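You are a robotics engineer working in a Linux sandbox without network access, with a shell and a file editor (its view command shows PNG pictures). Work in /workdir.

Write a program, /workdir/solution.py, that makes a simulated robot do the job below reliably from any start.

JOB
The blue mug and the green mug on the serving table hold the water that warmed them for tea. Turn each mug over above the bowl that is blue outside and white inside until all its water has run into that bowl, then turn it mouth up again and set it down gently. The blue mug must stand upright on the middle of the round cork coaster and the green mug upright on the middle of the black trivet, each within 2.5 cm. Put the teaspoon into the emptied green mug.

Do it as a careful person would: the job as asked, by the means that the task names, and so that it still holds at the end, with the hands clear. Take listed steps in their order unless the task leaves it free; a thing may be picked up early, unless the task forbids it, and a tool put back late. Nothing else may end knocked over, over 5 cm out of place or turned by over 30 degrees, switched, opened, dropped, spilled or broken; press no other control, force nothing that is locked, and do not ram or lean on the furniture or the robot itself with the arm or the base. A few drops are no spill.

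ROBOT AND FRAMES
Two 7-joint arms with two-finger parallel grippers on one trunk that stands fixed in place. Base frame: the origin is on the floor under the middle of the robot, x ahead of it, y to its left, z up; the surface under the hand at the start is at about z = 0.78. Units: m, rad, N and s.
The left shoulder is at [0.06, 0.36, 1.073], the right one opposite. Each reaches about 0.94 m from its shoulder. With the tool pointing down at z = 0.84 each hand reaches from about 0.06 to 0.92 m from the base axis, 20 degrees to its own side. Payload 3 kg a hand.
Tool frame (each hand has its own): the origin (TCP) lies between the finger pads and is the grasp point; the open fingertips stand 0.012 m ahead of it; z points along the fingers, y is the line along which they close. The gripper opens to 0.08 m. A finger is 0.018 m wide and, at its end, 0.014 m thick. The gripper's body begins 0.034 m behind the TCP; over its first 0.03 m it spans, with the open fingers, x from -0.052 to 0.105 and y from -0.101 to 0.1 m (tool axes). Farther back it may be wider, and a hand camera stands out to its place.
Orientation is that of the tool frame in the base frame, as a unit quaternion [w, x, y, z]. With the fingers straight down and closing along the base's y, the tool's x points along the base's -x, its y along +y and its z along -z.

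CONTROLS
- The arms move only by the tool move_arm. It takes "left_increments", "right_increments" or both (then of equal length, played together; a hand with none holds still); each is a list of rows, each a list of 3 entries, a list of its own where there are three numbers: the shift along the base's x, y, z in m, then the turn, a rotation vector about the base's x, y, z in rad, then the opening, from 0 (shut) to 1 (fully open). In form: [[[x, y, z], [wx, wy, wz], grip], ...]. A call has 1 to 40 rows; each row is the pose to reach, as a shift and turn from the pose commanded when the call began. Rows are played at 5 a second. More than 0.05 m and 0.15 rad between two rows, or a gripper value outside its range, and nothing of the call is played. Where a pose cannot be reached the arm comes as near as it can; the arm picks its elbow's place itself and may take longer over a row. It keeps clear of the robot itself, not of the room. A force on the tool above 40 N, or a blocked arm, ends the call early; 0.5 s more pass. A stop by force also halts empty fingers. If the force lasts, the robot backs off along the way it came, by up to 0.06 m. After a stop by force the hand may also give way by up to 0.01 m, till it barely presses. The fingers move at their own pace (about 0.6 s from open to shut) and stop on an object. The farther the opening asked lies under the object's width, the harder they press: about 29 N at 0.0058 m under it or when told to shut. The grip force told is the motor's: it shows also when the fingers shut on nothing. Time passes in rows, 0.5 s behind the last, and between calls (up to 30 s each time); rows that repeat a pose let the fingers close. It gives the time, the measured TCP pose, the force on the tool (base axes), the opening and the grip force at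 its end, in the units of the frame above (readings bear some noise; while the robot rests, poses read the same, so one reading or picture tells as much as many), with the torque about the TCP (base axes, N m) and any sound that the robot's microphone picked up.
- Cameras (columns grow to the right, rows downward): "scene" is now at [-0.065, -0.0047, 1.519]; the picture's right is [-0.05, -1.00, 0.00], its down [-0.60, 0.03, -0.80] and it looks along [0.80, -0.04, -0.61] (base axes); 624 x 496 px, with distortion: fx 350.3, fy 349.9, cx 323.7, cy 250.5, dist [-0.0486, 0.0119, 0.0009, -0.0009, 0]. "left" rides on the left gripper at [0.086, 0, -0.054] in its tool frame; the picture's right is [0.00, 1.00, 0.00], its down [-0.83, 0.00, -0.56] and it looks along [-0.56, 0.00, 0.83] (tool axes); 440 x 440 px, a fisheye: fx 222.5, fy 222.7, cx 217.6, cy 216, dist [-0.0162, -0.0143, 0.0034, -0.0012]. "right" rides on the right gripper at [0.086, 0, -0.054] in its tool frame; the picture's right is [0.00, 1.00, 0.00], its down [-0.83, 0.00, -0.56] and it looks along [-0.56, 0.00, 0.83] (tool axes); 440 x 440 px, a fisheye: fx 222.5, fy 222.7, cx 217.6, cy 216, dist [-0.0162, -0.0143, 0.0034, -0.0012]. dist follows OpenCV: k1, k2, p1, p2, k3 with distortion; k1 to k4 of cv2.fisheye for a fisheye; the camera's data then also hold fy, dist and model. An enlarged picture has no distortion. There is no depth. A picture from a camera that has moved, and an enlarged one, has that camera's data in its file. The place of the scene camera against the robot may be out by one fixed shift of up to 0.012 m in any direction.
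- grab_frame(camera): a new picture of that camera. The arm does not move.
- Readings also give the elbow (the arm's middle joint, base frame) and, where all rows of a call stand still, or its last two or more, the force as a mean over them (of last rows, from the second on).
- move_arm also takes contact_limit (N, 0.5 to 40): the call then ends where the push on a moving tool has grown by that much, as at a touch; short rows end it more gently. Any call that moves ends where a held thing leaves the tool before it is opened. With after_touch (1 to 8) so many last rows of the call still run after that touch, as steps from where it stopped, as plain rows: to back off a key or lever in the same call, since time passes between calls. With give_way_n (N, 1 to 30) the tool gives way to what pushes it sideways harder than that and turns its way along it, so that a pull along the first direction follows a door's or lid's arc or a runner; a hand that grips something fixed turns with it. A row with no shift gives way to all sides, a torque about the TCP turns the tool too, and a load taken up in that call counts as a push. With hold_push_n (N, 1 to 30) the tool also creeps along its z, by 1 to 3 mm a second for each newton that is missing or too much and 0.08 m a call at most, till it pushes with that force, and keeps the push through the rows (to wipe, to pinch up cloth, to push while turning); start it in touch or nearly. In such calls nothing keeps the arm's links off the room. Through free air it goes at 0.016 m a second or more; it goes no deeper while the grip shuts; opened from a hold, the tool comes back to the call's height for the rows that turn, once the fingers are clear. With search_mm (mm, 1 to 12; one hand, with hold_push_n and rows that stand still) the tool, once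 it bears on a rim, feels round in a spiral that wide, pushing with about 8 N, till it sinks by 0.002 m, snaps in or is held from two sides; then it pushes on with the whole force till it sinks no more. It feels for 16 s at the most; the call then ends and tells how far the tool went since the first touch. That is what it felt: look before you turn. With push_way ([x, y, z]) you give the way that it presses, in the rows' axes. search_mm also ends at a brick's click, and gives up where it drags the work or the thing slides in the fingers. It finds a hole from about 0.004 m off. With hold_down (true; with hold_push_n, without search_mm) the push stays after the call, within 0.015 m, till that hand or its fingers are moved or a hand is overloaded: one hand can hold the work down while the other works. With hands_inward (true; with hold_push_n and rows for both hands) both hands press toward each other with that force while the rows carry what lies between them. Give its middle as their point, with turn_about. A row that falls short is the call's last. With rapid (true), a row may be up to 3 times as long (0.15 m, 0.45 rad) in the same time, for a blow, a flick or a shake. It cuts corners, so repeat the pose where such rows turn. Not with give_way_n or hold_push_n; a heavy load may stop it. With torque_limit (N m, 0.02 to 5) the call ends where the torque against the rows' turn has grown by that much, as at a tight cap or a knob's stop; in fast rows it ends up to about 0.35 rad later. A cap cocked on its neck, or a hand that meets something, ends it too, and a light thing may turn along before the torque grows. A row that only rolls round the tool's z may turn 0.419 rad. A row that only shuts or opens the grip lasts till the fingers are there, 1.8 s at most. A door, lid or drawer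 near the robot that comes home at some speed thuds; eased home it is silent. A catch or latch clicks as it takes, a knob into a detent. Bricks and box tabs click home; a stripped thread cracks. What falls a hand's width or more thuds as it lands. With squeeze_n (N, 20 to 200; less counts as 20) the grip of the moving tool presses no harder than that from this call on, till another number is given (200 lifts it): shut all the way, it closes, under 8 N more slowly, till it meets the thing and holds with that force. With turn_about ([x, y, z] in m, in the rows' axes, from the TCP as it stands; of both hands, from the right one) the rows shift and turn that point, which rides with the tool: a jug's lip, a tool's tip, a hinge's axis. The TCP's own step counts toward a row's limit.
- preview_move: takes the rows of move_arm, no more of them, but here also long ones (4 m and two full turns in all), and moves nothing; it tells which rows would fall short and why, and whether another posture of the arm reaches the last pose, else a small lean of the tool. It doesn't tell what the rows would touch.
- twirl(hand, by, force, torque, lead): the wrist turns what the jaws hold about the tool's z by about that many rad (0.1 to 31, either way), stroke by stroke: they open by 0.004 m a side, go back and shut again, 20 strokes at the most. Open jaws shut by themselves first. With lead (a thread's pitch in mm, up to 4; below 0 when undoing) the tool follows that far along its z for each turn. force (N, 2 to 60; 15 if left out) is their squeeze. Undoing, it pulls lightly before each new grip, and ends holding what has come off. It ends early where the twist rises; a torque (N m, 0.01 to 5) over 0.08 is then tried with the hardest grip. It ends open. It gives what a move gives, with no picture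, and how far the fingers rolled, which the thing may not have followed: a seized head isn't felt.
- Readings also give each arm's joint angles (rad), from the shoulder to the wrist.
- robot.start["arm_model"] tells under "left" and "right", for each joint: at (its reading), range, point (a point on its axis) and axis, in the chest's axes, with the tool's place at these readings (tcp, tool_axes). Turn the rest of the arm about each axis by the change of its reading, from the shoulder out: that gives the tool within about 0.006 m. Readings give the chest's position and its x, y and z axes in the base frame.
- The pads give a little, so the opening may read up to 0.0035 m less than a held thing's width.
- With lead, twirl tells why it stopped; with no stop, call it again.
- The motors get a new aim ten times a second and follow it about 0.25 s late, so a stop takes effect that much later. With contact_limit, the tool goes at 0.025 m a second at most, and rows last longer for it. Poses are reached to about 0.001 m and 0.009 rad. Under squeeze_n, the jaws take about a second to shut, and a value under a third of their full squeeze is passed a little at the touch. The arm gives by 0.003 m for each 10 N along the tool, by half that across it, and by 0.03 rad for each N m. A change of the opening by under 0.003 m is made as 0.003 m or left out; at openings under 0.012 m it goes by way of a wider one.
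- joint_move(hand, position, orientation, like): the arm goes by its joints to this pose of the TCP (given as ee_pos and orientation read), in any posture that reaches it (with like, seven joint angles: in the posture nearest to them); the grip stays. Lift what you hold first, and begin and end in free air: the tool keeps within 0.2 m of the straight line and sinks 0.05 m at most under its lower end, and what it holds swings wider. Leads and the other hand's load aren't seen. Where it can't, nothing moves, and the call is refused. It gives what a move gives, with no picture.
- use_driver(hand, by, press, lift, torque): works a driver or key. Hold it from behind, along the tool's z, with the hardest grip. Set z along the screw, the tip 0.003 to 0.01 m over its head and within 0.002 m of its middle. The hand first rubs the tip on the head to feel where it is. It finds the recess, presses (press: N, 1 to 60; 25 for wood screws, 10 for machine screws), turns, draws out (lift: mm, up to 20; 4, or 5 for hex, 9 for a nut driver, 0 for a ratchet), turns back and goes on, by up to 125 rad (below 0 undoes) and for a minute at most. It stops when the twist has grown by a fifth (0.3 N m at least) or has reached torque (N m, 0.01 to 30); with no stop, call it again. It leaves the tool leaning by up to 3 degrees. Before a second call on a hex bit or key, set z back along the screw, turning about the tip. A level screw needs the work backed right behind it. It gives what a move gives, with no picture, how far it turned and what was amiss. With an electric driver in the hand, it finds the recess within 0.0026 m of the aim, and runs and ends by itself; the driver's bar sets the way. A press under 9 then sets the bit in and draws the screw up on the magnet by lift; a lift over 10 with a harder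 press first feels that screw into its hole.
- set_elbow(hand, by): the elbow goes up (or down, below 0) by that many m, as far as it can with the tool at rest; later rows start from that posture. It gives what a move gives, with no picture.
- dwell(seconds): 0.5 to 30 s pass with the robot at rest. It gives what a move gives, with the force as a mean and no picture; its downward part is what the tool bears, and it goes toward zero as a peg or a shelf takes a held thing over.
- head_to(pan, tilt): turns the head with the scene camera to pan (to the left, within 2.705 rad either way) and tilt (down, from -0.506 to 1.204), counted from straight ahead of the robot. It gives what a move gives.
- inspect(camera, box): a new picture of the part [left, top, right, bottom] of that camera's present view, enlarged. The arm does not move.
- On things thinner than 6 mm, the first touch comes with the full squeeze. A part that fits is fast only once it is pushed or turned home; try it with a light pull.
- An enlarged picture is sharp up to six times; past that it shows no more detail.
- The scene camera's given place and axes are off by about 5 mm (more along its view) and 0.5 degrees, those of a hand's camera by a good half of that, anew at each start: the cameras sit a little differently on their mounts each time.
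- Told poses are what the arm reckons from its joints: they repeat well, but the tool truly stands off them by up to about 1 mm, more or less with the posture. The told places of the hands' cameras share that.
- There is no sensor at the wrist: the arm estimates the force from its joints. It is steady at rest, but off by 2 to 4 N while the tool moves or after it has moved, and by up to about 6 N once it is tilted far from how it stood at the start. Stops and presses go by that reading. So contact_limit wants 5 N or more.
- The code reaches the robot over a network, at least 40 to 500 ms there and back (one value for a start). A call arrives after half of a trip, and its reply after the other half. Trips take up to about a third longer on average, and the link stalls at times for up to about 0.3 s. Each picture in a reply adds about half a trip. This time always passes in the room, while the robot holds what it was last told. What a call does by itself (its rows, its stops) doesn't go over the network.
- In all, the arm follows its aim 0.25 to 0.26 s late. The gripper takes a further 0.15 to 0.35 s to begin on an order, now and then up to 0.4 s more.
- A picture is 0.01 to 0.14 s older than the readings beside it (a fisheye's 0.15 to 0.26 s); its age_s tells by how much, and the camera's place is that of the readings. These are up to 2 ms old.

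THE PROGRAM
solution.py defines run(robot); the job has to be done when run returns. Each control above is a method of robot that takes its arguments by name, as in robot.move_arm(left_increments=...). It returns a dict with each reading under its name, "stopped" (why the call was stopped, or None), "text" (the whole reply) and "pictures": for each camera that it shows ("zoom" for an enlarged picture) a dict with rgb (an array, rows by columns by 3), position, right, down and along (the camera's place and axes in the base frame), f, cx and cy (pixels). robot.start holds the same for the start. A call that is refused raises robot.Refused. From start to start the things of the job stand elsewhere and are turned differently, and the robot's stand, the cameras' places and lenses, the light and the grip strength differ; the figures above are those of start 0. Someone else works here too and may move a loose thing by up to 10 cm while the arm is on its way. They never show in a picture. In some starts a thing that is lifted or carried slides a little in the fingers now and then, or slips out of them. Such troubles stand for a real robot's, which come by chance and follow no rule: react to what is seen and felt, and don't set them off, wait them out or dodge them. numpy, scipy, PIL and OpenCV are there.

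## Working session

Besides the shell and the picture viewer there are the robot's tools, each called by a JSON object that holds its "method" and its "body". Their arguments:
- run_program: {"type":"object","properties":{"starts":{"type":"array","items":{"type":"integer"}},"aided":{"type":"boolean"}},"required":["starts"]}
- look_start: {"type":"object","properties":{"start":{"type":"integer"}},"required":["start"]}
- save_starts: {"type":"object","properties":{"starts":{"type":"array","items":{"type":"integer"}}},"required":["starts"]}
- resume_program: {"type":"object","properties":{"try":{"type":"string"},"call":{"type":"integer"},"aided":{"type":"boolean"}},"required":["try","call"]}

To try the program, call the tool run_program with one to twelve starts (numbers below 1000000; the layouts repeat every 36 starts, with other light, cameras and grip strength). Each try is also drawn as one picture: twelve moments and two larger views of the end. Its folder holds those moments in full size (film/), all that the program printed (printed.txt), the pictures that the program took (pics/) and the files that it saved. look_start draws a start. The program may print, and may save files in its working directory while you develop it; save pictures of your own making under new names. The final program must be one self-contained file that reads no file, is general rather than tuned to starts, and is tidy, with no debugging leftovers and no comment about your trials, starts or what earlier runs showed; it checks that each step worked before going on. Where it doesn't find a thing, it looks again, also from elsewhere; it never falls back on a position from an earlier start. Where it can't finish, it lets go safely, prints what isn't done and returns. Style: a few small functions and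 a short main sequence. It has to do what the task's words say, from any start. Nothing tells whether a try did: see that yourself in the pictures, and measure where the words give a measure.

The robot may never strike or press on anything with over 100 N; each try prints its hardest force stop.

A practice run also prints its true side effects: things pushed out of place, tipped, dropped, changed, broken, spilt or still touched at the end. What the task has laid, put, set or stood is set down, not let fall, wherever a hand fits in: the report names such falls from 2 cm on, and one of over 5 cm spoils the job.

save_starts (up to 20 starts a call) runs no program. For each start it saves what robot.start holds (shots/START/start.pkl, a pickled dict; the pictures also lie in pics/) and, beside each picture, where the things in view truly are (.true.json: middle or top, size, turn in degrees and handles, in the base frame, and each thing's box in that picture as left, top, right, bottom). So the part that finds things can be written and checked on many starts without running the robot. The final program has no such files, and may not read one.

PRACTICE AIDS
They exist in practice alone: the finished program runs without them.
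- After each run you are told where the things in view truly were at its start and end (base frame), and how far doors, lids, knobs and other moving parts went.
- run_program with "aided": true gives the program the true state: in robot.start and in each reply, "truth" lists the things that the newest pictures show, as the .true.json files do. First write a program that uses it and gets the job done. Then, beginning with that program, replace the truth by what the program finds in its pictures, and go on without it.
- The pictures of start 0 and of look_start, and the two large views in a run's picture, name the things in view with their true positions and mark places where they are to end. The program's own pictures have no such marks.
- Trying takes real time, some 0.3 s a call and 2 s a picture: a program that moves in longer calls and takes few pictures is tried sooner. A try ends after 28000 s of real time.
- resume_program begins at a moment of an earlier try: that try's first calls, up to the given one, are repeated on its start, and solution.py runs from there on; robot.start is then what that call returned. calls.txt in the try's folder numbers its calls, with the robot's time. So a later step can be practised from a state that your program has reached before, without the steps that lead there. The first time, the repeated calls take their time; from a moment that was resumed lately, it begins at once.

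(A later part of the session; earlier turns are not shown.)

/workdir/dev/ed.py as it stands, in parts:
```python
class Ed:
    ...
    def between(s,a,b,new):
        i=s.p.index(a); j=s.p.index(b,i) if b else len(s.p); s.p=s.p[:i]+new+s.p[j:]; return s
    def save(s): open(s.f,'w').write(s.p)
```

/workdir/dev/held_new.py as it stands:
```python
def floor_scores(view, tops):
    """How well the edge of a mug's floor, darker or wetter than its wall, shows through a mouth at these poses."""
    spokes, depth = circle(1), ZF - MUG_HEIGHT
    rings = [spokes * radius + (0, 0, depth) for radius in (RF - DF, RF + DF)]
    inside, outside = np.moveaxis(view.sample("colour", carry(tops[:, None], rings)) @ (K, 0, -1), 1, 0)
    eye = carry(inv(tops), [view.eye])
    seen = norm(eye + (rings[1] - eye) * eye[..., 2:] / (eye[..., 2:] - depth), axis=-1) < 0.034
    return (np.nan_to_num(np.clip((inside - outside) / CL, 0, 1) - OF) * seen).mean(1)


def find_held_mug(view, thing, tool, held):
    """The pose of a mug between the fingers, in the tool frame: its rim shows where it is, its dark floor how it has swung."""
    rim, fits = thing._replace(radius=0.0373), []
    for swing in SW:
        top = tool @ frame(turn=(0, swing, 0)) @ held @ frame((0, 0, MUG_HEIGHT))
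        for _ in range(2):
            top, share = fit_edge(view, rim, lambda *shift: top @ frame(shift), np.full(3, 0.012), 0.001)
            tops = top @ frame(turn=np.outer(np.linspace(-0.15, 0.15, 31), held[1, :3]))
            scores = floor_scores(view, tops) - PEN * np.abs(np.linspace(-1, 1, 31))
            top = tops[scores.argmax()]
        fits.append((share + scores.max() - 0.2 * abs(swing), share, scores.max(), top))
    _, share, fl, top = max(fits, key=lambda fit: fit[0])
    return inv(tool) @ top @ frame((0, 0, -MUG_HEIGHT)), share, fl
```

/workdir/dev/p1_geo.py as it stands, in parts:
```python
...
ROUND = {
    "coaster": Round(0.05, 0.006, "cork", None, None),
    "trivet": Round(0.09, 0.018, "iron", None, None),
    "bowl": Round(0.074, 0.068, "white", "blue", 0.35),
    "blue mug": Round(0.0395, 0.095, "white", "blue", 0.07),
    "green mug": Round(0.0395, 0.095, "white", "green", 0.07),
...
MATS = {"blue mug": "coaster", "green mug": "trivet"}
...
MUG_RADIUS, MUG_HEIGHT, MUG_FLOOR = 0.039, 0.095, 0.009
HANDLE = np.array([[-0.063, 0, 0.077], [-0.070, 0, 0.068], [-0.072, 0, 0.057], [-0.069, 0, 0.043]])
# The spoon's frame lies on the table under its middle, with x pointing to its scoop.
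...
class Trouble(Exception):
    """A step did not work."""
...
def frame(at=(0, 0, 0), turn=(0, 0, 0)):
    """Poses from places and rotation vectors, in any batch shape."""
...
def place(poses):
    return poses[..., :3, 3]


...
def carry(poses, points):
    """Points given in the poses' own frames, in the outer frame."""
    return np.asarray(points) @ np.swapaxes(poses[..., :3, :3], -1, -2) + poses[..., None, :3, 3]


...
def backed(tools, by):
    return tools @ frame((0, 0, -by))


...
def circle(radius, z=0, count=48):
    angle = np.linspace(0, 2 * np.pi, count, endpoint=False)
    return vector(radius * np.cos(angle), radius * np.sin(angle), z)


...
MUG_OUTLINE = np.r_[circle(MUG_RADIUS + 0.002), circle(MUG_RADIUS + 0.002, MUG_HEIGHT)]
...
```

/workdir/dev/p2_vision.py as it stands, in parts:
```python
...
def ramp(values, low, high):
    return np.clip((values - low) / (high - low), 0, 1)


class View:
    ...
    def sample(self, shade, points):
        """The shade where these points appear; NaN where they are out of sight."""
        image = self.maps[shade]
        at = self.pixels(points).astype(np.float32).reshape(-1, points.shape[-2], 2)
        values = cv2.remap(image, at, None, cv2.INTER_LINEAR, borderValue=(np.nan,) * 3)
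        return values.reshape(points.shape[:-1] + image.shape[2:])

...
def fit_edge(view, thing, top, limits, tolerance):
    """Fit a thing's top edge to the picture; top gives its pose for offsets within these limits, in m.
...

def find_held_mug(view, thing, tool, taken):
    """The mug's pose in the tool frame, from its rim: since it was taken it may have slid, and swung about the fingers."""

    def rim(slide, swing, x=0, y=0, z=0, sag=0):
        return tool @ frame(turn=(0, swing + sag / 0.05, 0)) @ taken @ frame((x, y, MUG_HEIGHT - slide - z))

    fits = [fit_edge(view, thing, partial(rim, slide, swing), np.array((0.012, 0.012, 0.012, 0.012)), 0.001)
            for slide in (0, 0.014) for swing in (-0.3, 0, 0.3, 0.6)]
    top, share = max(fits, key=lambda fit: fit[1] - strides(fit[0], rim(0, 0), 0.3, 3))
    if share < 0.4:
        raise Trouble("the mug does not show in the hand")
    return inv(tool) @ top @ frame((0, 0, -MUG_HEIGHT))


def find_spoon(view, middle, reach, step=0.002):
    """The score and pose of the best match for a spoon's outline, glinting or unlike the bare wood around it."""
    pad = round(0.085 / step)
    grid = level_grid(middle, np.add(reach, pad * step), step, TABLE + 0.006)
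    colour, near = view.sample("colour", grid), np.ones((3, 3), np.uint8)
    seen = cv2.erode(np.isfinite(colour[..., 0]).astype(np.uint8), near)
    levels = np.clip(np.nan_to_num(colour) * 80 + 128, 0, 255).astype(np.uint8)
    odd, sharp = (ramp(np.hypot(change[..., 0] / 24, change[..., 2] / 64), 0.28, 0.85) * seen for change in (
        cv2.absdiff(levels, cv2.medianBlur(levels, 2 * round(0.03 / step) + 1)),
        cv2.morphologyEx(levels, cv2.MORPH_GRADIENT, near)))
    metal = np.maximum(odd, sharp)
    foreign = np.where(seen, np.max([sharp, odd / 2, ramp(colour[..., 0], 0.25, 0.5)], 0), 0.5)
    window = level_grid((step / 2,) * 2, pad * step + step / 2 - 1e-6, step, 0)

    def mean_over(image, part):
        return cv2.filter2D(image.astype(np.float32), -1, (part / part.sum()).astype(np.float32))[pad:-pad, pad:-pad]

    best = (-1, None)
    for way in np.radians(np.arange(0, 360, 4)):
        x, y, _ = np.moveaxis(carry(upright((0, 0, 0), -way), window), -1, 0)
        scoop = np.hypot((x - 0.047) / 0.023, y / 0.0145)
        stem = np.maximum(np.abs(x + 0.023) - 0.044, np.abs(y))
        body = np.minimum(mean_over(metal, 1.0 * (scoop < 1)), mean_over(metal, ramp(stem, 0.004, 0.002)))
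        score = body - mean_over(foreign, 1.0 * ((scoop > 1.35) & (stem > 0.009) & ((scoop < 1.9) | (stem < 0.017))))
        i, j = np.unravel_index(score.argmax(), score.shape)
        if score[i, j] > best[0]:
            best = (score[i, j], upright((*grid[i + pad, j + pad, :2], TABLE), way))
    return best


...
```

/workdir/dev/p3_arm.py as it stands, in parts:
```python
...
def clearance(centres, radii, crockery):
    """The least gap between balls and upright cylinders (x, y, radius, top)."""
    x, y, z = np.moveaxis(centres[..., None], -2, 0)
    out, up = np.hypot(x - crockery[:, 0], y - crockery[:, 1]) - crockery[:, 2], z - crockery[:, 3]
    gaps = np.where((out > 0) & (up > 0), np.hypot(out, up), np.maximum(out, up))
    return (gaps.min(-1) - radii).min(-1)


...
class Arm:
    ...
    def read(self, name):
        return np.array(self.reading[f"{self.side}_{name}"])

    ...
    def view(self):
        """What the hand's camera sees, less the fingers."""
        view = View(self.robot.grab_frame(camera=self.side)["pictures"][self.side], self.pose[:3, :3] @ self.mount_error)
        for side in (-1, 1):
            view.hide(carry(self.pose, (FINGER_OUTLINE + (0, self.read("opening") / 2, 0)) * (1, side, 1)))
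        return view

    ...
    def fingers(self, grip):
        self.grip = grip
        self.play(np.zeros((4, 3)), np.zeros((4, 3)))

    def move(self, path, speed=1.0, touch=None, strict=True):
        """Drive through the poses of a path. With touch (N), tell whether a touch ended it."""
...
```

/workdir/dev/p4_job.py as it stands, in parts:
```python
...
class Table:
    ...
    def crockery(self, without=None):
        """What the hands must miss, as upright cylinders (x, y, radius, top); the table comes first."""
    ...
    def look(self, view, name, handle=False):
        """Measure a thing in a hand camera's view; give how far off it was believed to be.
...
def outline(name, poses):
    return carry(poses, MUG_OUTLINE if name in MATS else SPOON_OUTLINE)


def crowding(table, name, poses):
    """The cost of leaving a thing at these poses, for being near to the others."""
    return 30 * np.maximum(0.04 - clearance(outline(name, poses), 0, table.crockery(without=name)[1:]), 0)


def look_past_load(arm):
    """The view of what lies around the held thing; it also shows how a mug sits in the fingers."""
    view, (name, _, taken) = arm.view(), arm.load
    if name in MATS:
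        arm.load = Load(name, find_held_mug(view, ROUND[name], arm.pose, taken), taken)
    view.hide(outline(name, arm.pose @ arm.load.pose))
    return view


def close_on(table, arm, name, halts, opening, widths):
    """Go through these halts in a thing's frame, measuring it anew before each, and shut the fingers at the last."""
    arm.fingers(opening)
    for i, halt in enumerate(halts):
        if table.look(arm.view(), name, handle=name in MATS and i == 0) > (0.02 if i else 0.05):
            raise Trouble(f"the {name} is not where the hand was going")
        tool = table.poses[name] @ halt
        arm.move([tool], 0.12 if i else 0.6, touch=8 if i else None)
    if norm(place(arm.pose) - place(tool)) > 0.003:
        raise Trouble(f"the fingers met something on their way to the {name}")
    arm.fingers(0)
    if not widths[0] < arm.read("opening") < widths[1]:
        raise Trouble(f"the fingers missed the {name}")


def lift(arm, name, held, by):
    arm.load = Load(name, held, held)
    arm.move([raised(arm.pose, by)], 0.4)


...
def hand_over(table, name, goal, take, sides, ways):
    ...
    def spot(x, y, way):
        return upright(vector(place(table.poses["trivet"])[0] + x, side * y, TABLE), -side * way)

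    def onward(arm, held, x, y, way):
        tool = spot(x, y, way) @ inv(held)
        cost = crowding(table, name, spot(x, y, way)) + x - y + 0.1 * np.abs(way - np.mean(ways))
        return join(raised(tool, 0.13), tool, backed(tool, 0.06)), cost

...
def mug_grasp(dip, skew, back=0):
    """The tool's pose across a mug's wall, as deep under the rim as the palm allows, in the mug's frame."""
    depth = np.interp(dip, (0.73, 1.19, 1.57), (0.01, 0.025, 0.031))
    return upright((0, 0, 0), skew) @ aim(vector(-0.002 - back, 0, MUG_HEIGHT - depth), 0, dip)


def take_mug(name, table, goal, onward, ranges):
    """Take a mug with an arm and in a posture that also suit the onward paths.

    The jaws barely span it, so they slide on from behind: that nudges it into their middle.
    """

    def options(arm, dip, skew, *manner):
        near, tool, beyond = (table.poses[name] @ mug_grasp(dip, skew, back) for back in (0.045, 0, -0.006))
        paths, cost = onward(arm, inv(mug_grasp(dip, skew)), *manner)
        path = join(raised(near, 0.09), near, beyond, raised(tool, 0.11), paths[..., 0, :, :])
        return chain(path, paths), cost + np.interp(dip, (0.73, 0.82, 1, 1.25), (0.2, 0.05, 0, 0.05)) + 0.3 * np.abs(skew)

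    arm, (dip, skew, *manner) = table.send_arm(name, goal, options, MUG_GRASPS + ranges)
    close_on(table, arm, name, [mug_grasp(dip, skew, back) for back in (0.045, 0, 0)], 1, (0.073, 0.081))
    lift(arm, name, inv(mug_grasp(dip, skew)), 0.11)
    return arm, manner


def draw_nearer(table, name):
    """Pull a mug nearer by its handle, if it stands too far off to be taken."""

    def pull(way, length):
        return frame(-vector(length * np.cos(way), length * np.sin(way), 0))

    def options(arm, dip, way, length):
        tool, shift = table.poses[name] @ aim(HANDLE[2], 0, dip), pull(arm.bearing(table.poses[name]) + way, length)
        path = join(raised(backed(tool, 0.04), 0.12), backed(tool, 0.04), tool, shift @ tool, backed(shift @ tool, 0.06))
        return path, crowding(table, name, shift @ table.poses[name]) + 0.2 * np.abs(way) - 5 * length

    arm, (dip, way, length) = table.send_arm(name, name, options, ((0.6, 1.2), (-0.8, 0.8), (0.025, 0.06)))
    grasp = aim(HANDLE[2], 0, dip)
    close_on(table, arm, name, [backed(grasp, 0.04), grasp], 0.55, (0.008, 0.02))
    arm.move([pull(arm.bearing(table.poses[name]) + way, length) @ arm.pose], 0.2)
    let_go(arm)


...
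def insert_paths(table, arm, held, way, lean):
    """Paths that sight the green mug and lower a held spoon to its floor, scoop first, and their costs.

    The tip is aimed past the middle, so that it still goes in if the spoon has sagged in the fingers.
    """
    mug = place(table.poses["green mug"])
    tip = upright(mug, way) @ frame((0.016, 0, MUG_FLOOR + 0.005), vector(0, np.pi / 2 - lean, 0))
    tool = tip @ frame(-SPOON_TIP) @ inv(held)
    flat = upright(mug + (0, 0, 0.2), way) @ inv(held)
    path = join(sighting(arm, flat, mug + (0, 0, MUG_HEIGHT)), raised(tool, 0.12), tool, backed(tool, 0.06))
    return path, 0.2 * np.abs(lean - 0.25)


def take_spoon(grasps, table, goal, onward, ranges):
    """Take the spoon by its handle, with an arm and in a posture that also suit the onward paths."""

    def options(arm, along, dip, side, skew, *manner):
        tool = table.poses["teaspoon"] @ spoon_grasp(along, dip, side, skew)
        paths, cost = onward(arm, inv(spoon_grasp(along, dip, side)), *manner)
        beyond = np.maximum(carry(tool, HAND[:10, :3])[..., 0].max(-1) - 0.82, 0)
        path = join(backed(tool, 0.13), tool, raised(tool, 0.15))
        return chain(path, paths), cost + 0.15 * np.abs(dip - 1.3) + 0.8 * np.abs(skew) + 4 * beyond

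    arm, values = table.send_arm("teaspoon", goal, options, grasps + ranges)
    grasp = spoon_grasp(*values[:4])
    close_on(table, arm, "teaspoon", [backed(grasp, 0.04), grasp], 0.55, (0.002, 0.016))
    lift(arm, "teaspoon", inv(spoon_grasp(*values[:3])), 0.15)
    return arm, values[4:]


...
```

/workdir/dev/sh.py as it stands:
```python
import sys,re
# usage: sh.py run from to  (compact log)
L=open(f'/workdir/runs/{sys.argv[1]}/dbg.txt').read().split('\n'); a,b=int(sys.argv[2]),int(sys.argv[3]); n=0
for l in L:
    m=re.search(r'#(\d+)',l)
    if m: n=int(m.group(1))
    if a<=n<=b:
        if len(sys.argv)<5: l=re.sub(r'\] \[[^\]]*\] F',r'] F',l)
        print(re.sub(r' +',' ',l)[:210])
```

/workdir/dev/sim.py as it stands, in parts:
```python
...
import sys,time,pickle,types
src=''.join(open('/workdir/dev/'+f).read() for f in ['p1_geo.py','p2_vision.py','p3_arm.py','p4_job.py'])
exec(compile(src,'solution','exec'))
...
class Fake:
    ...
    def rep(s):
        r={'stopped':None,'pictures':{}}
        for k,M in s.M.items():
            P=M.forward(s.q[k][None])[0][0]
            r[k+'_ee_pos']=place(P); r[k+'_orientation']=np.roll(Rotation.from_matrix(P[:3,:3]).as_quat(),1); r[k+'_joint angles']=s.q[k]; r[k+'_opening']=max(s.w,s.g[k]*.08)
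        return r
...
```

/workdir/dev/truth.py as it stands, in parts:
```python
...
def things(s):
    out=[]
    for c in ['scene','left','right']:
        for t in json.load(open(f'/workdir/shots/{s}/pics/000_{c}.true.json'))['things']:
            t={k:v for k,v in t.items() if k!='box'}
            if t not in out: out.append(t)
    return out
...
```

```bash
cd /workdir/dev; cat ed.py; python3 - <<'EOF'
from ed import Ed
Ed('p2_vision.py').between('def find_held_mug(','def find_spoon(','''def floor_scores(view, tops):
    """How well the edge of a mug's floor, darker or wetter than its wall, shows through a mouth at these poses."""
    rings, eye = [circle(radius, -0.08) for radius in (0.0325, 0.0365)], carry(inv(tops), [view.eye])
    inside, outside = np.moveaxis(view.sample("colour", carry(tops[:, None], rings)) @ (2, 0, -1), 1, 0)
    seen = norm(eye + (rings[1] - eye) * eye[..., 2:] / (eye[..., 2:] + 0.08), axis=-1) < 0.034
    return (np.nan_to_num(ramp(inside - outside, 0, 0.3) - 0.3) * seen).mean(1)


def find_held_mug(view, thing, tool, held):
    """The pose of a mug between the fingers, in the tool frame: its rim shows where it is, its floor how it has swung."""
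    lining, turns, fits = thing._replace(radius=0.0373), np.linspace(-0.15, 0.15, 31), []
    for swing in (-0.3, 0, 0.3, 0.6):
        top = tool @ frame(turn=(0, swing, 0)) @ held @ frame(MOUTH)
        for _ in range(2):
            top, share = fit_edge(view, lining, lambda *shift: top @ frame(shift), np.full(3, 0.012), 0.001)
            tops = top @ frame(turn=np.outer(turns, held[1, :3]))
            scores = floor_scores(view, tops) - 0.2 * np.abs(turns)
            top = tops[scores.argmax()]
        fits.append((share + scores.max() - 0.2 * abs(swing), share, top))
    _, share, top = max(fits, key=lambda fit: fit[0])
    if share < 0.22:
        raise Trouble("the mug does not show between the fingers")
    return inv(tool) @ top @ frame(-MOUTH)


''').save()
Ed('p1_geo.py').rep('''HANDLE = np''','''MOUTH = np.array([0, 0, MUG_HEIGHT])
HANDLE = np''').save()
e=Ed('p4_job.py')
e.between('def crowding(','def look_past_load(','''def crowding(table, name, points):
    """The cost of bringing these points of a thing, or of the fingers on it, near to the other things."""
    return 30 * np.maximum(0.04 - clearance(points, 0, table.crockery(without=name)[1:]), 0)


''')
e.between('def close_on(','def lift(','''def approach(table, arm, name, near, grasp, opening):
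    """Go to a pose near a thing and creep on to the grasp, both in its frame, measuring it anew before each."""
    arm.fingers(opening)
    if table.look(arm.view(), name, handle=name in MATS) < 0.05:
        arm.move([table.poses[name] @ near], 0.6)
        if table.look(arm.view(), name) < 0.02:
            return arm.creep(table.poses[name] @ grasp)
    raise Trouble(f"the {name} is not where the hand was going")


def shut(arm, name, least, most):
    arm.fingers(0)
    if not least < arm.read("opening") < most:
        raise Trouble(f"the fingers missed the {name}")


''')
e.rep('''crowding(table, name, spot(x, y, way)) + x''','''crowding(table, name, outline(name, spot(x, y, way))) + x''')
e.rep('''    close_on(table, arm, name, [mug_grasp(dip, skew, back) for back in (0.045, 0, 0)], 1, (0.073, 0.081))
    lift(arm, name, inv(mug_grasp(dip, skew)), 0.11)
''','''    grasp = mug_grasp(dip, skew)
    approach(table, arm, name, mug_grasp(dip, skew, 0.045), grasp, 1)
    nudged = arm.pose @ find_held_mug(arm.view(), ROUND[name], arm.pose, inv(grasp))
    table.poses[name][:2, 3] = carry(nudged, [MOUTH])[0, :2]
    arm.creep(table.poses[name] @ grasp)
    shut(arm, name, 0.073, 0.081)
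    lift(arm, name, inv(grasp), 0.11)
''')
e.rep('''        return path, crowding(table, name, shift @ table.poses[name]) + 0.2 * np.abs(way) - 5 * length
''','''        points = carry(shift @ table.poses[name], np.r_[MUG_OUTLINE, circle(0.03) + HANDLE[2]])
        return path, crowding(table, name, points) + 0.2 * np.abs(way) - 5 * length
''')
e.rep('''    close_on(table, arm, name, [backed(grasp, 0.04), grasp], 0.55, (0.008, 0.02))
''','''    approach(table, arm, name, backed(grasp, 0.04), grasp, 0.55)
    shut(arm, name, 0.008, 0.02)
''')
e.rep('''    close_on(table, arm, "teaspoon", [backed(grasp, 0.04), grasp], 0.55, (0.002, 0.016))
''','''    approach(table, arm, "teaspoon", backed(grasp, 0.04), grasp, 0.55)
    shut(arm, "teaspoon", 0.002, 0.016)
''')
e.rep('mug + (0, 0, MUG_HEIGHT))','mug + MOUTH)')
e.save()
s=open('p3_arm.py').read().rstrip('\n')
s+='''

    def creep(self, pose):
        """Go slowly to a pose that lies close to a thing."""
        self.move([pose], 0.12, touch=8)
        if norm(place(self.pose) - place(pose)) > 0.003:
            raise Trouble(f"the {self.side} hand met something on its way")


'''
open('p3_arm.py','w').write(s)
EOF
grep -n "find_held_mug\|close_on" sim.py; sh build.sh dbg; tail -5 p3_arm.py | cat -A | tail -4; head -3 p4_job.py
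```

```text
class Ed:
    def __init__(s,f): s.f='/workdir/dev/'+f; s.p=open(s.f).read()
    def rep(s,a,b):
        assert s.p.count(a)==1,(s.p.count(a),a)
        s.p=s.p.replace(a,b); return s
    def between(s,a,b,new):
        i=s.p.index(a); j=s.p.index(b,i) if b else len(s.p); s.p=s.p[:i]+new+s.p[j:]; return s
    def save(s): open(s.f,'w').write(s.p)
52:_close=close_on
53:def close_on(T,arm,name,halts,opening,widths):
        if norm(place(self.pose) - place(pose)) > 0.003:$
            raise Trouble(f"the {self.side} hand met something on its way")$
$
$
# ---------------------------------------------------------------- the table

Load = namedtuple("Load", "name pose taken")  # a held thing, with its pose in the tool frame now and at first
```

{"method": "run_program", "body": {"starts": [47,14], "aided": true}}

```text
start 47: the program ran to its end; ended at 358 s after 154 calls; force stops 0; side effects: none; picture: runs/039_start47/film.png
truly, at the start (base frame, m): mug middle [0.921, 0.131, 0.827], turned 180.0 degrees; slop bowl middle [0.75, 0.205, 0.814], turned -23.0 degrees; coaster top [0.736, 0.4, 0.786], turned -88.0 degrees; mug middle [0.681, -0.176, 0.827], turned 180.0 degrees; trivet top [0.643, -0.429, 0.798], turned 175.0 degrees; teaspoon middle [0.758, 0.036, 0.787], turned 4.0 degrees; trivet middle [0.643, -0.429, 0.789], turned 175.0 degrees; tea bag middle [0.834, -0.234, 0.784]; tea bag middle [0.833, -0.172, 0.784]; coaster middle [0.736, 0.4, 0.783], turned -88.0 degrees
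truly, at the end (base frame, m): mug middle [0.72, 0.394, 0.833], turned -160.0 degrees; slop bowl middle [0.75, 0.205, 0.814], turned -23.0 degrees; coaster top [0.736, 0.4, 0.786], turned -88.0 degrees; mug middle [0.623, -0.426, 0.845], turned 176.0 degrees; trivet top [0.643, -0.429, 0.798], turned 175.0 degrees; teaspoon middle [0.633, -0.411, 0.867], turned -64.0 degrees; trivet middle [0.643, -0.429, 0.789], turned 175.0 degrees; coaster middle [0.736, 0.4, 0.783], turned -88.0 degrees; sponge middle [0.875, -0.65, 0.796]
truly, parts that move: left serving table drawer slides from 0 (shut) to 340 (open) mm: 0 at the start, 0 to 0 on the way, 0 at the end; kettle switch turns from 0 (shut) to 14 (open) degrees: 0 at the start, 0 to 0 on the way, 0 at the end; kettle lid turns from 0 (shut) to 82 (open) degrees: -0 at the start, -0 to -0 on the way, -0 at the end; middle serving table drawer slides from 0 (shut) to 340 (open) mm: 0 at the start, 0 to 0 on the way, 0 at the end
Done.

start 14: the program ran to its end; ended at 524 s after 197 calls; force stops 0; side effects: mug broken; mug was dropped, not set down; mug was let fall 6078 cm into its place; picture: runs/039_start14/film.png
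truly, at the start (base frame, m): mug middle [0.784, 0.3, 0.827], turned 180.0 degrees; slop bowl middle [0.88, 0.125, 0.814], turned 97.0 degrees; coaster top [0.71, 0.455, 0.786], turned -84.0 degrees; mug middle [0.646, -0.197, 0.827], turned 180.0 degrees; trivet top [0.616, -0.372, 0.798], turned 91.0 degrees; teaspoon middle [0.711, -0.076, 0.787], turned 62.0 degrees; trivet middle [0.616, -0.372, 0.789], turned 91.0 degrees; coaster middle [0.71, 0.455, 0.783], turned -84.0 degrees
truly, at the end (base frame, m): mug middle [0.691, 0.456, 0.833], turned 180.0 degrees; slop bowl middle [0.88, 0.125, 0.814], turned 97.0 degrees; coaster top [0.71, 0.455, 0.786], turned -84.0 degrees; mug middle [-13.073, -7.471, -59.967], turned 128.0 degrees; trivet top [0.616, -0.372, 0.798], turned 91.0 degrees; teaspoon middle [0.711, -0.076, 0.787], turned 62.0 degrees; coaster middle [0.71, 0.455, 0.783], turned -84.0 degrees; trivet middle [0.616, -0.372, 0.789], turned 91.0 degrees; sponge middle [0.875, -0.6, 0.796]
truly, parts that move: kettle switch turns from 0 (shut) to 14 (open) degrees: 0 at the start, 0 to 0 on the way, 0 at the end; kettle lid turns from 0 (shut) to 82 (open) degrees: -0 at the start, -0 to -0 on the way, -0 at the end; left serving table drawer slides from 0 (shut) to 340 (open) mm: 0 at the start, 0 to 0 on the way, 0 at the end; middle serving table drawer slides from 0 (shut) to 340 (open) mm: 0 at the start, 0 to 0 on the way, 0 at the end
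Trying to empty the green mug and stand it on the trivet: the green mug has slipped out of the fingers.
Trying to empty the green mug and stand it on the trivet: the green mug is nowhere to be seen.
Trying to empty the green mug and stand it on the trivet: the green mug is nowhere to be seen.
Trying to empty the green mug and stand it on the trivet: the green mug is nowhere to be seen.
Trying to put the teaspoon into the green mug: the green mug is nowhere to be seen.
Trying to put the teaspoon into the green mug: the green mug is nowhere to be seen.
Trying to put the teaspoon into the green mug: the green mug is nowhere to be seen.
Not done: empty the green mug and stand it on the trivet; put the teaspoon into the green mug.
```

```bash
cd /workdir; python3 dev/sh.py 039_start14 19 135 | grep -v "find \(coaster\|trivet\|teaspoon\|bowl\) 0.[0-4]" | cut -c1-190
```

```text
 #19 60s joint l 0 [0.7 0.3 1.08] F [ 0.5 2.7 -0.5] op 0.0801 0.1 
 #20 62s move_ l 7 [0.756 0.3 0.948] F [0.8 1.7 1.9] op 0.0801 0.2 
 #21 64s move_ l 4 [0.756 0.3 0.948] F [0.9 1.5 1.9] op 0.0801 0.0 
 #22 find blue mug 0.82 [0.802 0.3 0.78 ] h 0 err [ -0.6 0. -47. ] yaw 180.0 tilt 0 z [0.78, 0.875]
 look blue mug off 0.9 heading -0.1
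 #23 67s move_ l 7 [0.756 0.3 0.858] F [0.5 1.8 1. ] op 0.0801 0.0 
 #24 find blue mug 0.91 [0.802 0.299 0.78 ] h 0 err [ -0.9 -1. -47. ] yaw 180.0 tilt 0 z [0.78, 0.875]
 look blue mug off 1.1 heading -0.1
 #25 71s move_ l 15 [0.8 0.299 0.858] F [0. 2.5 0.5] op 0.0801 0.0 
 #27 74s move_ l 3 [0.8 0.299 0.858] F [0. 2.3 0.3] op 0.0801 0.1 
 #28 76s move_ l 4 [0.8 0.299 0.858] F [0.1 3.3 0.3] op 0.0774 24.3 
 #29 79s move_ l 12 [0.8 0.299 0.968] F [ 0.8 2.4 -4.7] op 0.0774 24.8 
 #30 held blue mug tcp [-1.203 0.896 79.416] dip 51.8 tilt 2 h 0 err [-3.1 -1. -1.8] yaw 180.0 tilt 0 z [0.89, 0.985]
 #31 83s move_ l 11 [0.743 0.2 0.965] F [-0.3 3.3 -3.5] op 0.0774 24.0 
 #32 held blue mug tcp [-1.205 1.245 78.882] dip 52.4 tilt 0 h 40 err [-1.4 -2.3 -0.7] yaw -141.0 tilt 2 z [0.884, 0.983]
 #32 find bowl 0.81 [0.88 0.125 0.78 ] h 0 err [ -0.3 0.1 -34. ] yaw 97.0 tilt 0 z [0.78, 0.848]
 look bowl off 0.1 heading 0.0
 plan room 0.34 cost -0.34 [-0.873 0.914 -0.356 3.5 2.75 0.436 2.6 0. ]
 #33 90s joint l 0 [0.742 0.199 0.964] F [ 0.1 1.5 -4.7] op 0.0774 23.6 
 #34 92s joint l 0 [0.743 0.2 0.965] F [ 0.9 3.1 -4. ] op 0.0774 24.0 
 #35 93s joint l 0 [0.742 0.199 0.964] F [-0.1 2.7 -4.6] op 0.0774 24.1 
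 #36 95s move_ l 3 [0.746 0.201 0.965] F [-0.9 2.6 -2.5] op 0.0774 24.3 
 #37 held blue mug tcp [-0.769 1.156 78.779] dip 52.4 tilt 0 h 36 err [-1.6 -2.8 0.2] yaw -144.0 tilt 2 z [0.884, 0.983]
 #37 find bowl 0.75 [0.88 0.124 0.78 ] h 0 err [ -0.2 -0.5 -34. ] yaw 97.0 tilt 0 z [0.78, 0.848]
 look bowl off 0.6 heading 0.0
 #38 102s move_ l 30 [0.89 0.167 0.962] F [-0.8 4.4 -3.4] op 0.0774 24.0 
 #39 109s move_ l 30 [0.865 0.117 1.016] F [ 0.1 4.3 -1. ] op 0.0774 23.8 
 #41 119s move_ l 31 [0.746 0.2 0.964] F [ 2. 2.8 -3.2] op 0.0774 24.2 
 #42 held blue mug tcp [-2.027 1.104 78.853] dip 55.8 tilt 4 h 36 err [ 0.5 -0.6 0.2] yaw -145.0 tilt 2 z [0.883, 0.982]
 plan room 0.36 cost 0.05 [1.057 0.001]
 #43 122s joint l 0 [0.746 0.2 0.964] F [ 0.5 2.6 -2.1] op 0.0774 24.3 
 #44 123s joint l 0 [0.746 0.2 0.964] F [-0.4 2. -3.2] op 0.0774 24.3 
 #45 125s joint l 0 [0.747 0.2 0.964] F [-0.4 3. -2.6] op 0.0774 23.2 
 #46 126s joint l 0 [0.746 0.201 0.964] F [-0.2 2.7 -2.3] op 0.0774 24.7 
 #47 128s move_ l 8 [0.633 0.273 0.974] F [ 1.1 2.3 -2.3] op 0.0774 24.1 
 #48 held blue mug tcp [-1.973 0.957 78.327] dip 56.4 tilt 1 h 0 err [ 0.4 -1.2 -1. ] yaw 180.0 tilt 2 z [0.895, 0.993]
 #48 find coaster 0.84 [0.71 0.455 0.78 ] h 0 err [ 0.1 -0.2 -3. ] yaw -84.0 tilt 0 z [0.78, 0.786]
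 look coaster off 1.0 heading 0.0
 #49 132s move_ l 12 [0.708 0.457 0.974] F [ 0.4 1.8 -3.2] op 0.0774 24.1 
 #50 held blue mug tcp [-2.064 1.314 79.051] dip 55.8 tilt 1 h 0 err [-0.2 -0.8 -2. ] yaw 180.0 tilt 2 z [0.894, 0.993]
 #51 137s move_ l 10 [0.708 0.456 0.905] F [ 0.9 1.6 -1.5] op 0.0774 24.0 
 #52 held blue mug tcp [-2.354 0.985 78.892] dip 55.8 tilt 0 h -0 err [ 0.2 -1.5 -1.9] yaw 180.0 tilt 2 z [0.827, 0.925]
 #53 140s move_ l 6 [0.708 0.456 0.877] F [ 1.5 1.3 -1.5] op 0.0774 24.4 
 #54 143s move_ l 15 [0.708 0.456 0.865] F [ 0.7 1.6 -1.3] op 0.0774 24.0 STOP stopped in row 9 (left hand): the force on the tool changed by as much as was asked; the commanded pose now lie
 #55 144s move_ l 4 [0.708 0.456 0.865] F [0.7 1.6 1.2] op 0.0801 0.2 
 #56 147s move_ l 8 [0.674 0.456 0.913] F [1.1 1.6 0.2] op 0.0801 0.0 
 #57 150s move_ l 8 [0.674 0.457 1.08 ] F [ 0.2 0.8 -0.1] op 0.0801 0.1 
 #58 152s joint l 0 [0.6 0.6 1.08] F [1.1 2.8 1.7] op 0.0801 0.0 
 #63 find trivet 0.91 [ 0.616 -0.372 0.78 ] h 0 err [ 0.3 -0.3 -9. ] yaw 91.0 tilt 0 z [0.78, 0.798]
 #63 find bowl 0.89 [0.88 0.125 0.78 ] h 0 err [ -0.3 -0. -34. ] yaw 97.0 tilt 0 z [0.78, 0.848]
 #63 find bowl 0.87 [0.88 0.125 0.78 ] h 0 err [ -0.4 -0.1 -34. ] yaw 97.0 tilt 0 z [0.78, 0.848]
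 #63 find blue mug 0.90 [0.711 0.456 0.786] h 0 err [ 0.6 -0.2 -47. ] yaw 180.0 tilt 0 z [0.786, 0.881]
 #63 find green mug 0.92 [ 0.666 -0.196 0.78 ] h 0 err [ 1.2 0.9 -47. ] yaw 180.0 tilt 0 z [0.78, 0.875]
 #63 find green mug 0.92 [ 0.666 -0.196 0.78 ] h 0 err [ 1.4 0.8 -47. ] yaw 180.0 tilt 0 z [0.78, 0.875]
 #63 find teaspoon 0.93 [ 0.712 -0.076 0.78 ] h 56 err [ 1. 0. -7.] yaw 62.0 tilt 0 z [0.78, 0.794]
 #63 find teaspoon 0.57 [ 0.978 -0.132 0.78 ] h -12 err [267. -56. -7.] yaw 62.0 tilt 0 z [0.78, 0.794]
SURVEY unseen ['coaster'] ['blue mug 1', 'green mug 183']
 plan room 0.27 cost -0.30 [-0.881 0.851 -0.047 0.927 -0.388 2.679 2.833 0.832 2.598 0.01 ]
 #64 189s joint l 0 [ 0.62 -0.194 1.08 ] F [1.4 3.3 1.6] op 0.0801 0.1 
 #65 192s move_ l 7 [ 0.619 -0.194 0.951] F [0.5 3.1 1.2] op 0.0801 0.1 
 #66 193s move_ l 4 [ 0.619 -0.194 0.951] F [-0.1 2.8 0.9] op 0.0801 0.2 
 #67 find green mug 0.91 [ 0.664 -0.197 0.78 ] h 0 err [ -1.1 -0.5 -47. ] yaw 180.0 tilt 0 z [0.78, 0.875]
 look green mug off 2.9 heading -0.3
 #68 196s move_ l 7 [ 0.617 -0.196 0.861] F [0.7 3.1 1.9] op 0.0801 0.1 
 #69 find green mug 0.82 [ 0.664 -0.198 0.78 ] h 0 err [ -1.1 -1.1 -47. ] yaw 180.0 tilt 0 z [0.78, 0.875]
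 look green mug off 0.6 heading -0.3
 #70 201s move_ l 15 [ 0.662 -0.198 0.861] F [-0.5 2.5 1.6] op 0.0801 0.0 
 #72 203s move_ l 3 [ 0.662 -0.198 0.861] F [0. 2.5 1.5] op 0.0801 0.0 
 #73 205s move_ l 4 [ 0.662 -0.198 0.861] F [0. 2.4 0.6] op 0.0779 23.9 
 #74 208s move_ l 12 [ 0.662 -0.198 0.971] F [ 0.2 2.2 -3.3] op 0.0779 24.1 
 #75 held green mug tcp [-1.564 1.053 81.929] dip 47.0 tilt 2 h -0 err [-2.6 -1.2 -1. ] yaw 179.0 tilt 0 z [0.89, 0.985]
 #76 214s move_ l 22 [0.735 0.203 0.967] F [-0.1 1.7 -3.8] op 0.0777 23.2 
 #77 held green mug tcp [-2.108 1.138 81.833] dip 47.0 tilt 0 h 40 err [-1.2 -2.1 -0.1] yaw -142.0 tilt 2 z [0.883, 0.983]
 #77 find bowl 0.80 [0.88 0.125 0.78 ] h 0 err [ -0.5 -0.2 -34. ] yaw 97.0 tilt 0 z [0.78, 0.848]
 look bowl off 0.3 heading 0.0
 plan room 0.36 cost -0.36 [-0.866 0.908 -0.366 3.026 2.75 0.703 2.595 0.011]
 #78 221s joint l 0 [0.735 0.202 0.967] F [ 0.1 3.4 -4.3] op 0.0777 23.1 
 #79 223s joint l 0 [0.735 0.202 0.966] F [ 0.5 3.8 -3.6] op 0.0777 23.6 
 #80 224s joint l 0 [0.735 0.202 0.967] F [ 0.7 3. -3.3] op 0.0777 23.8 
 #81 226s move_ l 3 [0.735 0.203 0.967] F [ 0.7 2.1 -3.4] op 0.0777 23.2 
 #82 held green mug tcp [-2.154 1.441 81.614] dip 47.6 tilt 1 h 39 err [-0.8 -2.4 -0.2] yaw -143.0 tilt 2 z [0.883, 0.983]
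 #82 find bowl 0.80 [0.88 0.124 0.78 ] h 0 err [ 0. -0.5 -34. ] yaw 97.0 tilt 0 z [0.78, 0.848]
 look bowl off 0.6 heading 0.0
 #83 233s move_ l 29 [0.876 0.168 0.961] F [-1.3 3.1 -1.8] op 0.0777 23.0 
 #84 240s move_ l 29 [0.853 0.12 0.995] F [ 0.9 6.2 -1.2] op 0.0777 23.5 
 #86 250s move_ l 30 [0.735 0.203 0.967] F [ 1.5 3. -2.9] op 0.0777 23.2 
 #87 held green mug tcp [-3.056 1.276 82.713] dip 50.5 tilt 3 h 39 err [-0.4 -1.2 0.4] yaw -143.0 tilt 2 z [0.882, 0.982]
 plan room 0.35 cost 0.16 [ 0.418 -0.682]
 #88 259s joint l 0 [0.736 0.203 0.967] F [ 0.2 3.9 -3.6] op 0.0777 23.4 
 #89 264s move_ l 21 [ 0.462 -0.276 0.978] F [ 1.5 1. -2.8] op 0.0777 23.2 
 #90 268s move_ l 13 [ 0.663 -0.195 0.978] F [ 0.7 -0.6 -1.1] op 0.0777 22.6 
 #91 held green mug tcp [-2.954 1.238 81.824] dip 50.5 tilt 0 h -39 err [-1.2 -0.2 -0.6] yaw 139.0 tilt 1 z [0.895, 0.993]
 #92 273s move_ l 11 [ 0.662 -0.196 0.902] F [ 0. 0.4 -0.3] op 0.0777 22.8 
 #93 held green mug tcp [-2.968 0.753 81.34 ] dip 50.5 tilt 0 h -39 err [-1.3 -0.5 -0.2] yaw 139.0 tilt 1 z [0.82, 0.917]
 #94 276s move_ l 6 [ 0.663 -0.196 0.874] F [ 1.3 0.9 -1.5] op 0.0777 23.7 
 #95 278s move_ l 16 [ 0.663 -0.196 0.862] F [ 0.6 1.4 -0.5] op 0.0777 23.2 STOP stopped in row 9 (left hand): the force on the tool changed by as much as was asked; the commanded pose now l
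 #96 280s move_ l 4 [ 0.663 -0.196 0.862] F [0.6 1.8 1.6] op 0.0801 0.0 
 #97 282s move_ l 8 [ 0.634 -0.17 0.908] F [1.6 0.1 0.8] op 0.0801 0.0 
 #98 285s move_ l 8 [ 0.634 -0.17 1.08 ] F [-0.3 1.5 -1.2] op 0.0801 0.0 
 #99 289s joint l 0 [0.6 0.6 1.079] F [-0.7 2.9 1.5] op 0.0801 0.1 
 #104 find trivet 0.91 [ 0.616 -0.372 0.78 ] h 0 err [ 0.3 -0.3 -9. ] yaw 91.0 tilt 0 z [0.78, 0.798]
 #104 find bowl 0.89 [0.88 0.125 0.78 ] h 0 err [ -0.3 -0. -34. ] yaw 97.0 tilt 0 z [0.78, 0.848]
 #104 find bowl 0.87 [0.88 0.125 0.78 ] h 0 err [ -0.4 -0.1 -34. ] yaw 97.0 tilt 0 z [0.78, 0.848]
 #104 find blue mug 0.90 [0.711 0.456 0.786] h 0 err [ 0.5 -0.2 -47. ] yaw 180.0 tilt 0 z [0.786, 0.881]
 #104 find green mug 0.92 [ 0.667 -0.196 0.78 ] h 0 err [ 1.2 1.2 -47. ] yaw 139.0 tilt 0 z [0.78, 0.875]
 #104 find green mug 0.91 [ 0.667 -0.196 0.78 ] h 0 err [ 1.4 1. -47. ] yaw 139.0 tilt 0 z [0.78, 0.875]
 #104 find teaspoon 0.93 [ 0.714 -0.074 0.78 ] h 56 err [ 3. 2. -7.] yaw 62.0 tilt 0 z [0.78, 0.794]
 #104 find teaspoon 0.57 [ 0.978 -0.132 0.78 ] h -12 err [267. -56. -7.] yaw 62.0 tilt 0 z [0.78, 0.794]
SURVEY unseen ['coaster'] ['blue mug 1', 'green mug 183']
 plan room 0.51 cost 0.00 [-0.026 0.998 -0.001 -0.007]
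 #105 312s joint r 0 [ 0.631 -0.167 1.08 ] F [ 0.6 -1. -1.1] op 0.0801 0.0 
 #106 314s move_ r 7 [ 0.63 -0.167 0.946] F [1.5 0.6 0.4] op 0.0801 0.0 
 #107 316s move_ r 4 [ 0.63 -0.167 0.946] F [1.7 0.5 0.4] op 0.0801 0.0 
 #108 find green mug 0.81 [ 0.665 -0.197 0.78 ] h 0 err [ -0.5 0.3 -47. ] yaw 139.0 tilt 0 z [0.78, 0.875]
 look green mug off 3.0 heading -41.2
 #109 319s move_ r 8 [ 0.63 -0.167 0.856] F [0.9 0.6 1.4] op 0.0801 0.1 
 #110 find green mug 0.75 [ 0.664 -0.197 0.78 ] h 0 err [ -1.1 0.1 -47. ] yaw 139.0 tilt 0 z [0.78, 0.875]
 look green mug off 0.6 heading -41.2
 #111 323s move_ r 15 [ 0.662 -0.196 0.857] F [ 1.3 0.4 -0.3] op 0.0801 0.0 
 #113 325s move_ r 3 [ 0.663 -0.196 0.857] F [ 0.8 -0.7 -1.4] op 0.0801 0.0 
 #114 327s move_ r 4 [ 0.663 -0.196 0.857] F [ 0.8 -0.6 -1.2] op 0.0772 23.5 
 #115 331s move_ r 12 [ 0.664 -0.196 0.967] F [ 2.5 0.8 -5.3] op 0.0772 23.9 
 plan room 0.49 cost 0.00 [0.005 0.006]
 #116 335s move_ r 9 [ 0.543 -0.202 0.971] F [ 2.8 -0.3 -1.5] op 0.0554 0.1 STOP stopped in row 9 (right hand): the held thing left the tool; the commanded pose is now the measured one ['hea
PRINT Trying to empty the green mug and stand it on the trivet: the green mug has slipped out of the fingers.
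 #117 337s move_ r 4 [ 0.543 -0.202 0.971] F [ 1.4 -0.5 -2.2] op 0.0695 0.0 ['heard: crash']
 #118 340s move_ r 8 [ 0.511 -0.202 1.021] F [ 0.5 -0.6 -1.1] op 0.0695 0.0 
 #119 341s move_ r 4 [ 0.51 -0.203 1.08 ] F [ 1. 1.6 -0.7] op 0.0695 0.0 
 #120 345s joint r 0 [ 0.601 -0.6 1.08 ] F [ 1.3 -0.2 -0.3] op 0.0695 0.1 
 #125 find trivet 0.91 [ 0.616 -0.372 0.78 ] h 0 err [ 0.3 -0.3 -9. ] yaw 91.0 tilt 0 z [0.78, 0.798]
 #125 find bowl 0.89 [0.88 0.125 0.78 ] h 0 err [ -0.3 -0. -34. ] yaw 97.0 tilt 0 z [0.78, 0.848]
 #125 find bowl 0.87 [0.88 0.125 0.78 ] h 0 err [ -0.3 -0.1 -34. ] yaw 97.0 tilt 0 z [0.78, 0.848]
 #125 find blue mug 0.90 [0.71 0.456 0.786] h 0 err [ 0.5 -0.2 -47. ] yaw 180.0 tilt 0 z [0.786, 0.881]
 #125 find teaspoon 0.93 [ 0.712 -0.076 0.78 ] h 56 err [ 1. 0. -7.] yaw 62.0 tilt 0 z [0.78, 0.794]
 #125 find teaspoon 0.59 [ 0.696 -0.1 0.78 ] h 56 err [-15. -24. -7.] yaw 62.0 tilt 0 z [0.78, 0.794]
 #126 360s joint l 0 [0.6 0.22 1.08] F [ 1. 3.6 -0.1] op 0.0801 0.1 
 #128 364s joint l 0 [0.6 0.6 1.08] F [ 0.5 2.4 -0.4] op 0.0801 0.0 
 #129 367s joint r 0 [ 0.6 -0.22 1.08] F [ 1.5 1.5 -1.8] op 0.0695 0.1 
 #131 371s joint r 0 [ 0.601 -0.599 1.08 ] F [ 1.4 0. -0.9] op 0.0695 0.1 
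SURVEY unseen ['coaster', 'green mug'] ['blue mug 1', 'green mug 182']
PRINT Trying to empty the green mug and stand it on the trivet: the green mug is nowhere to be seen.
```

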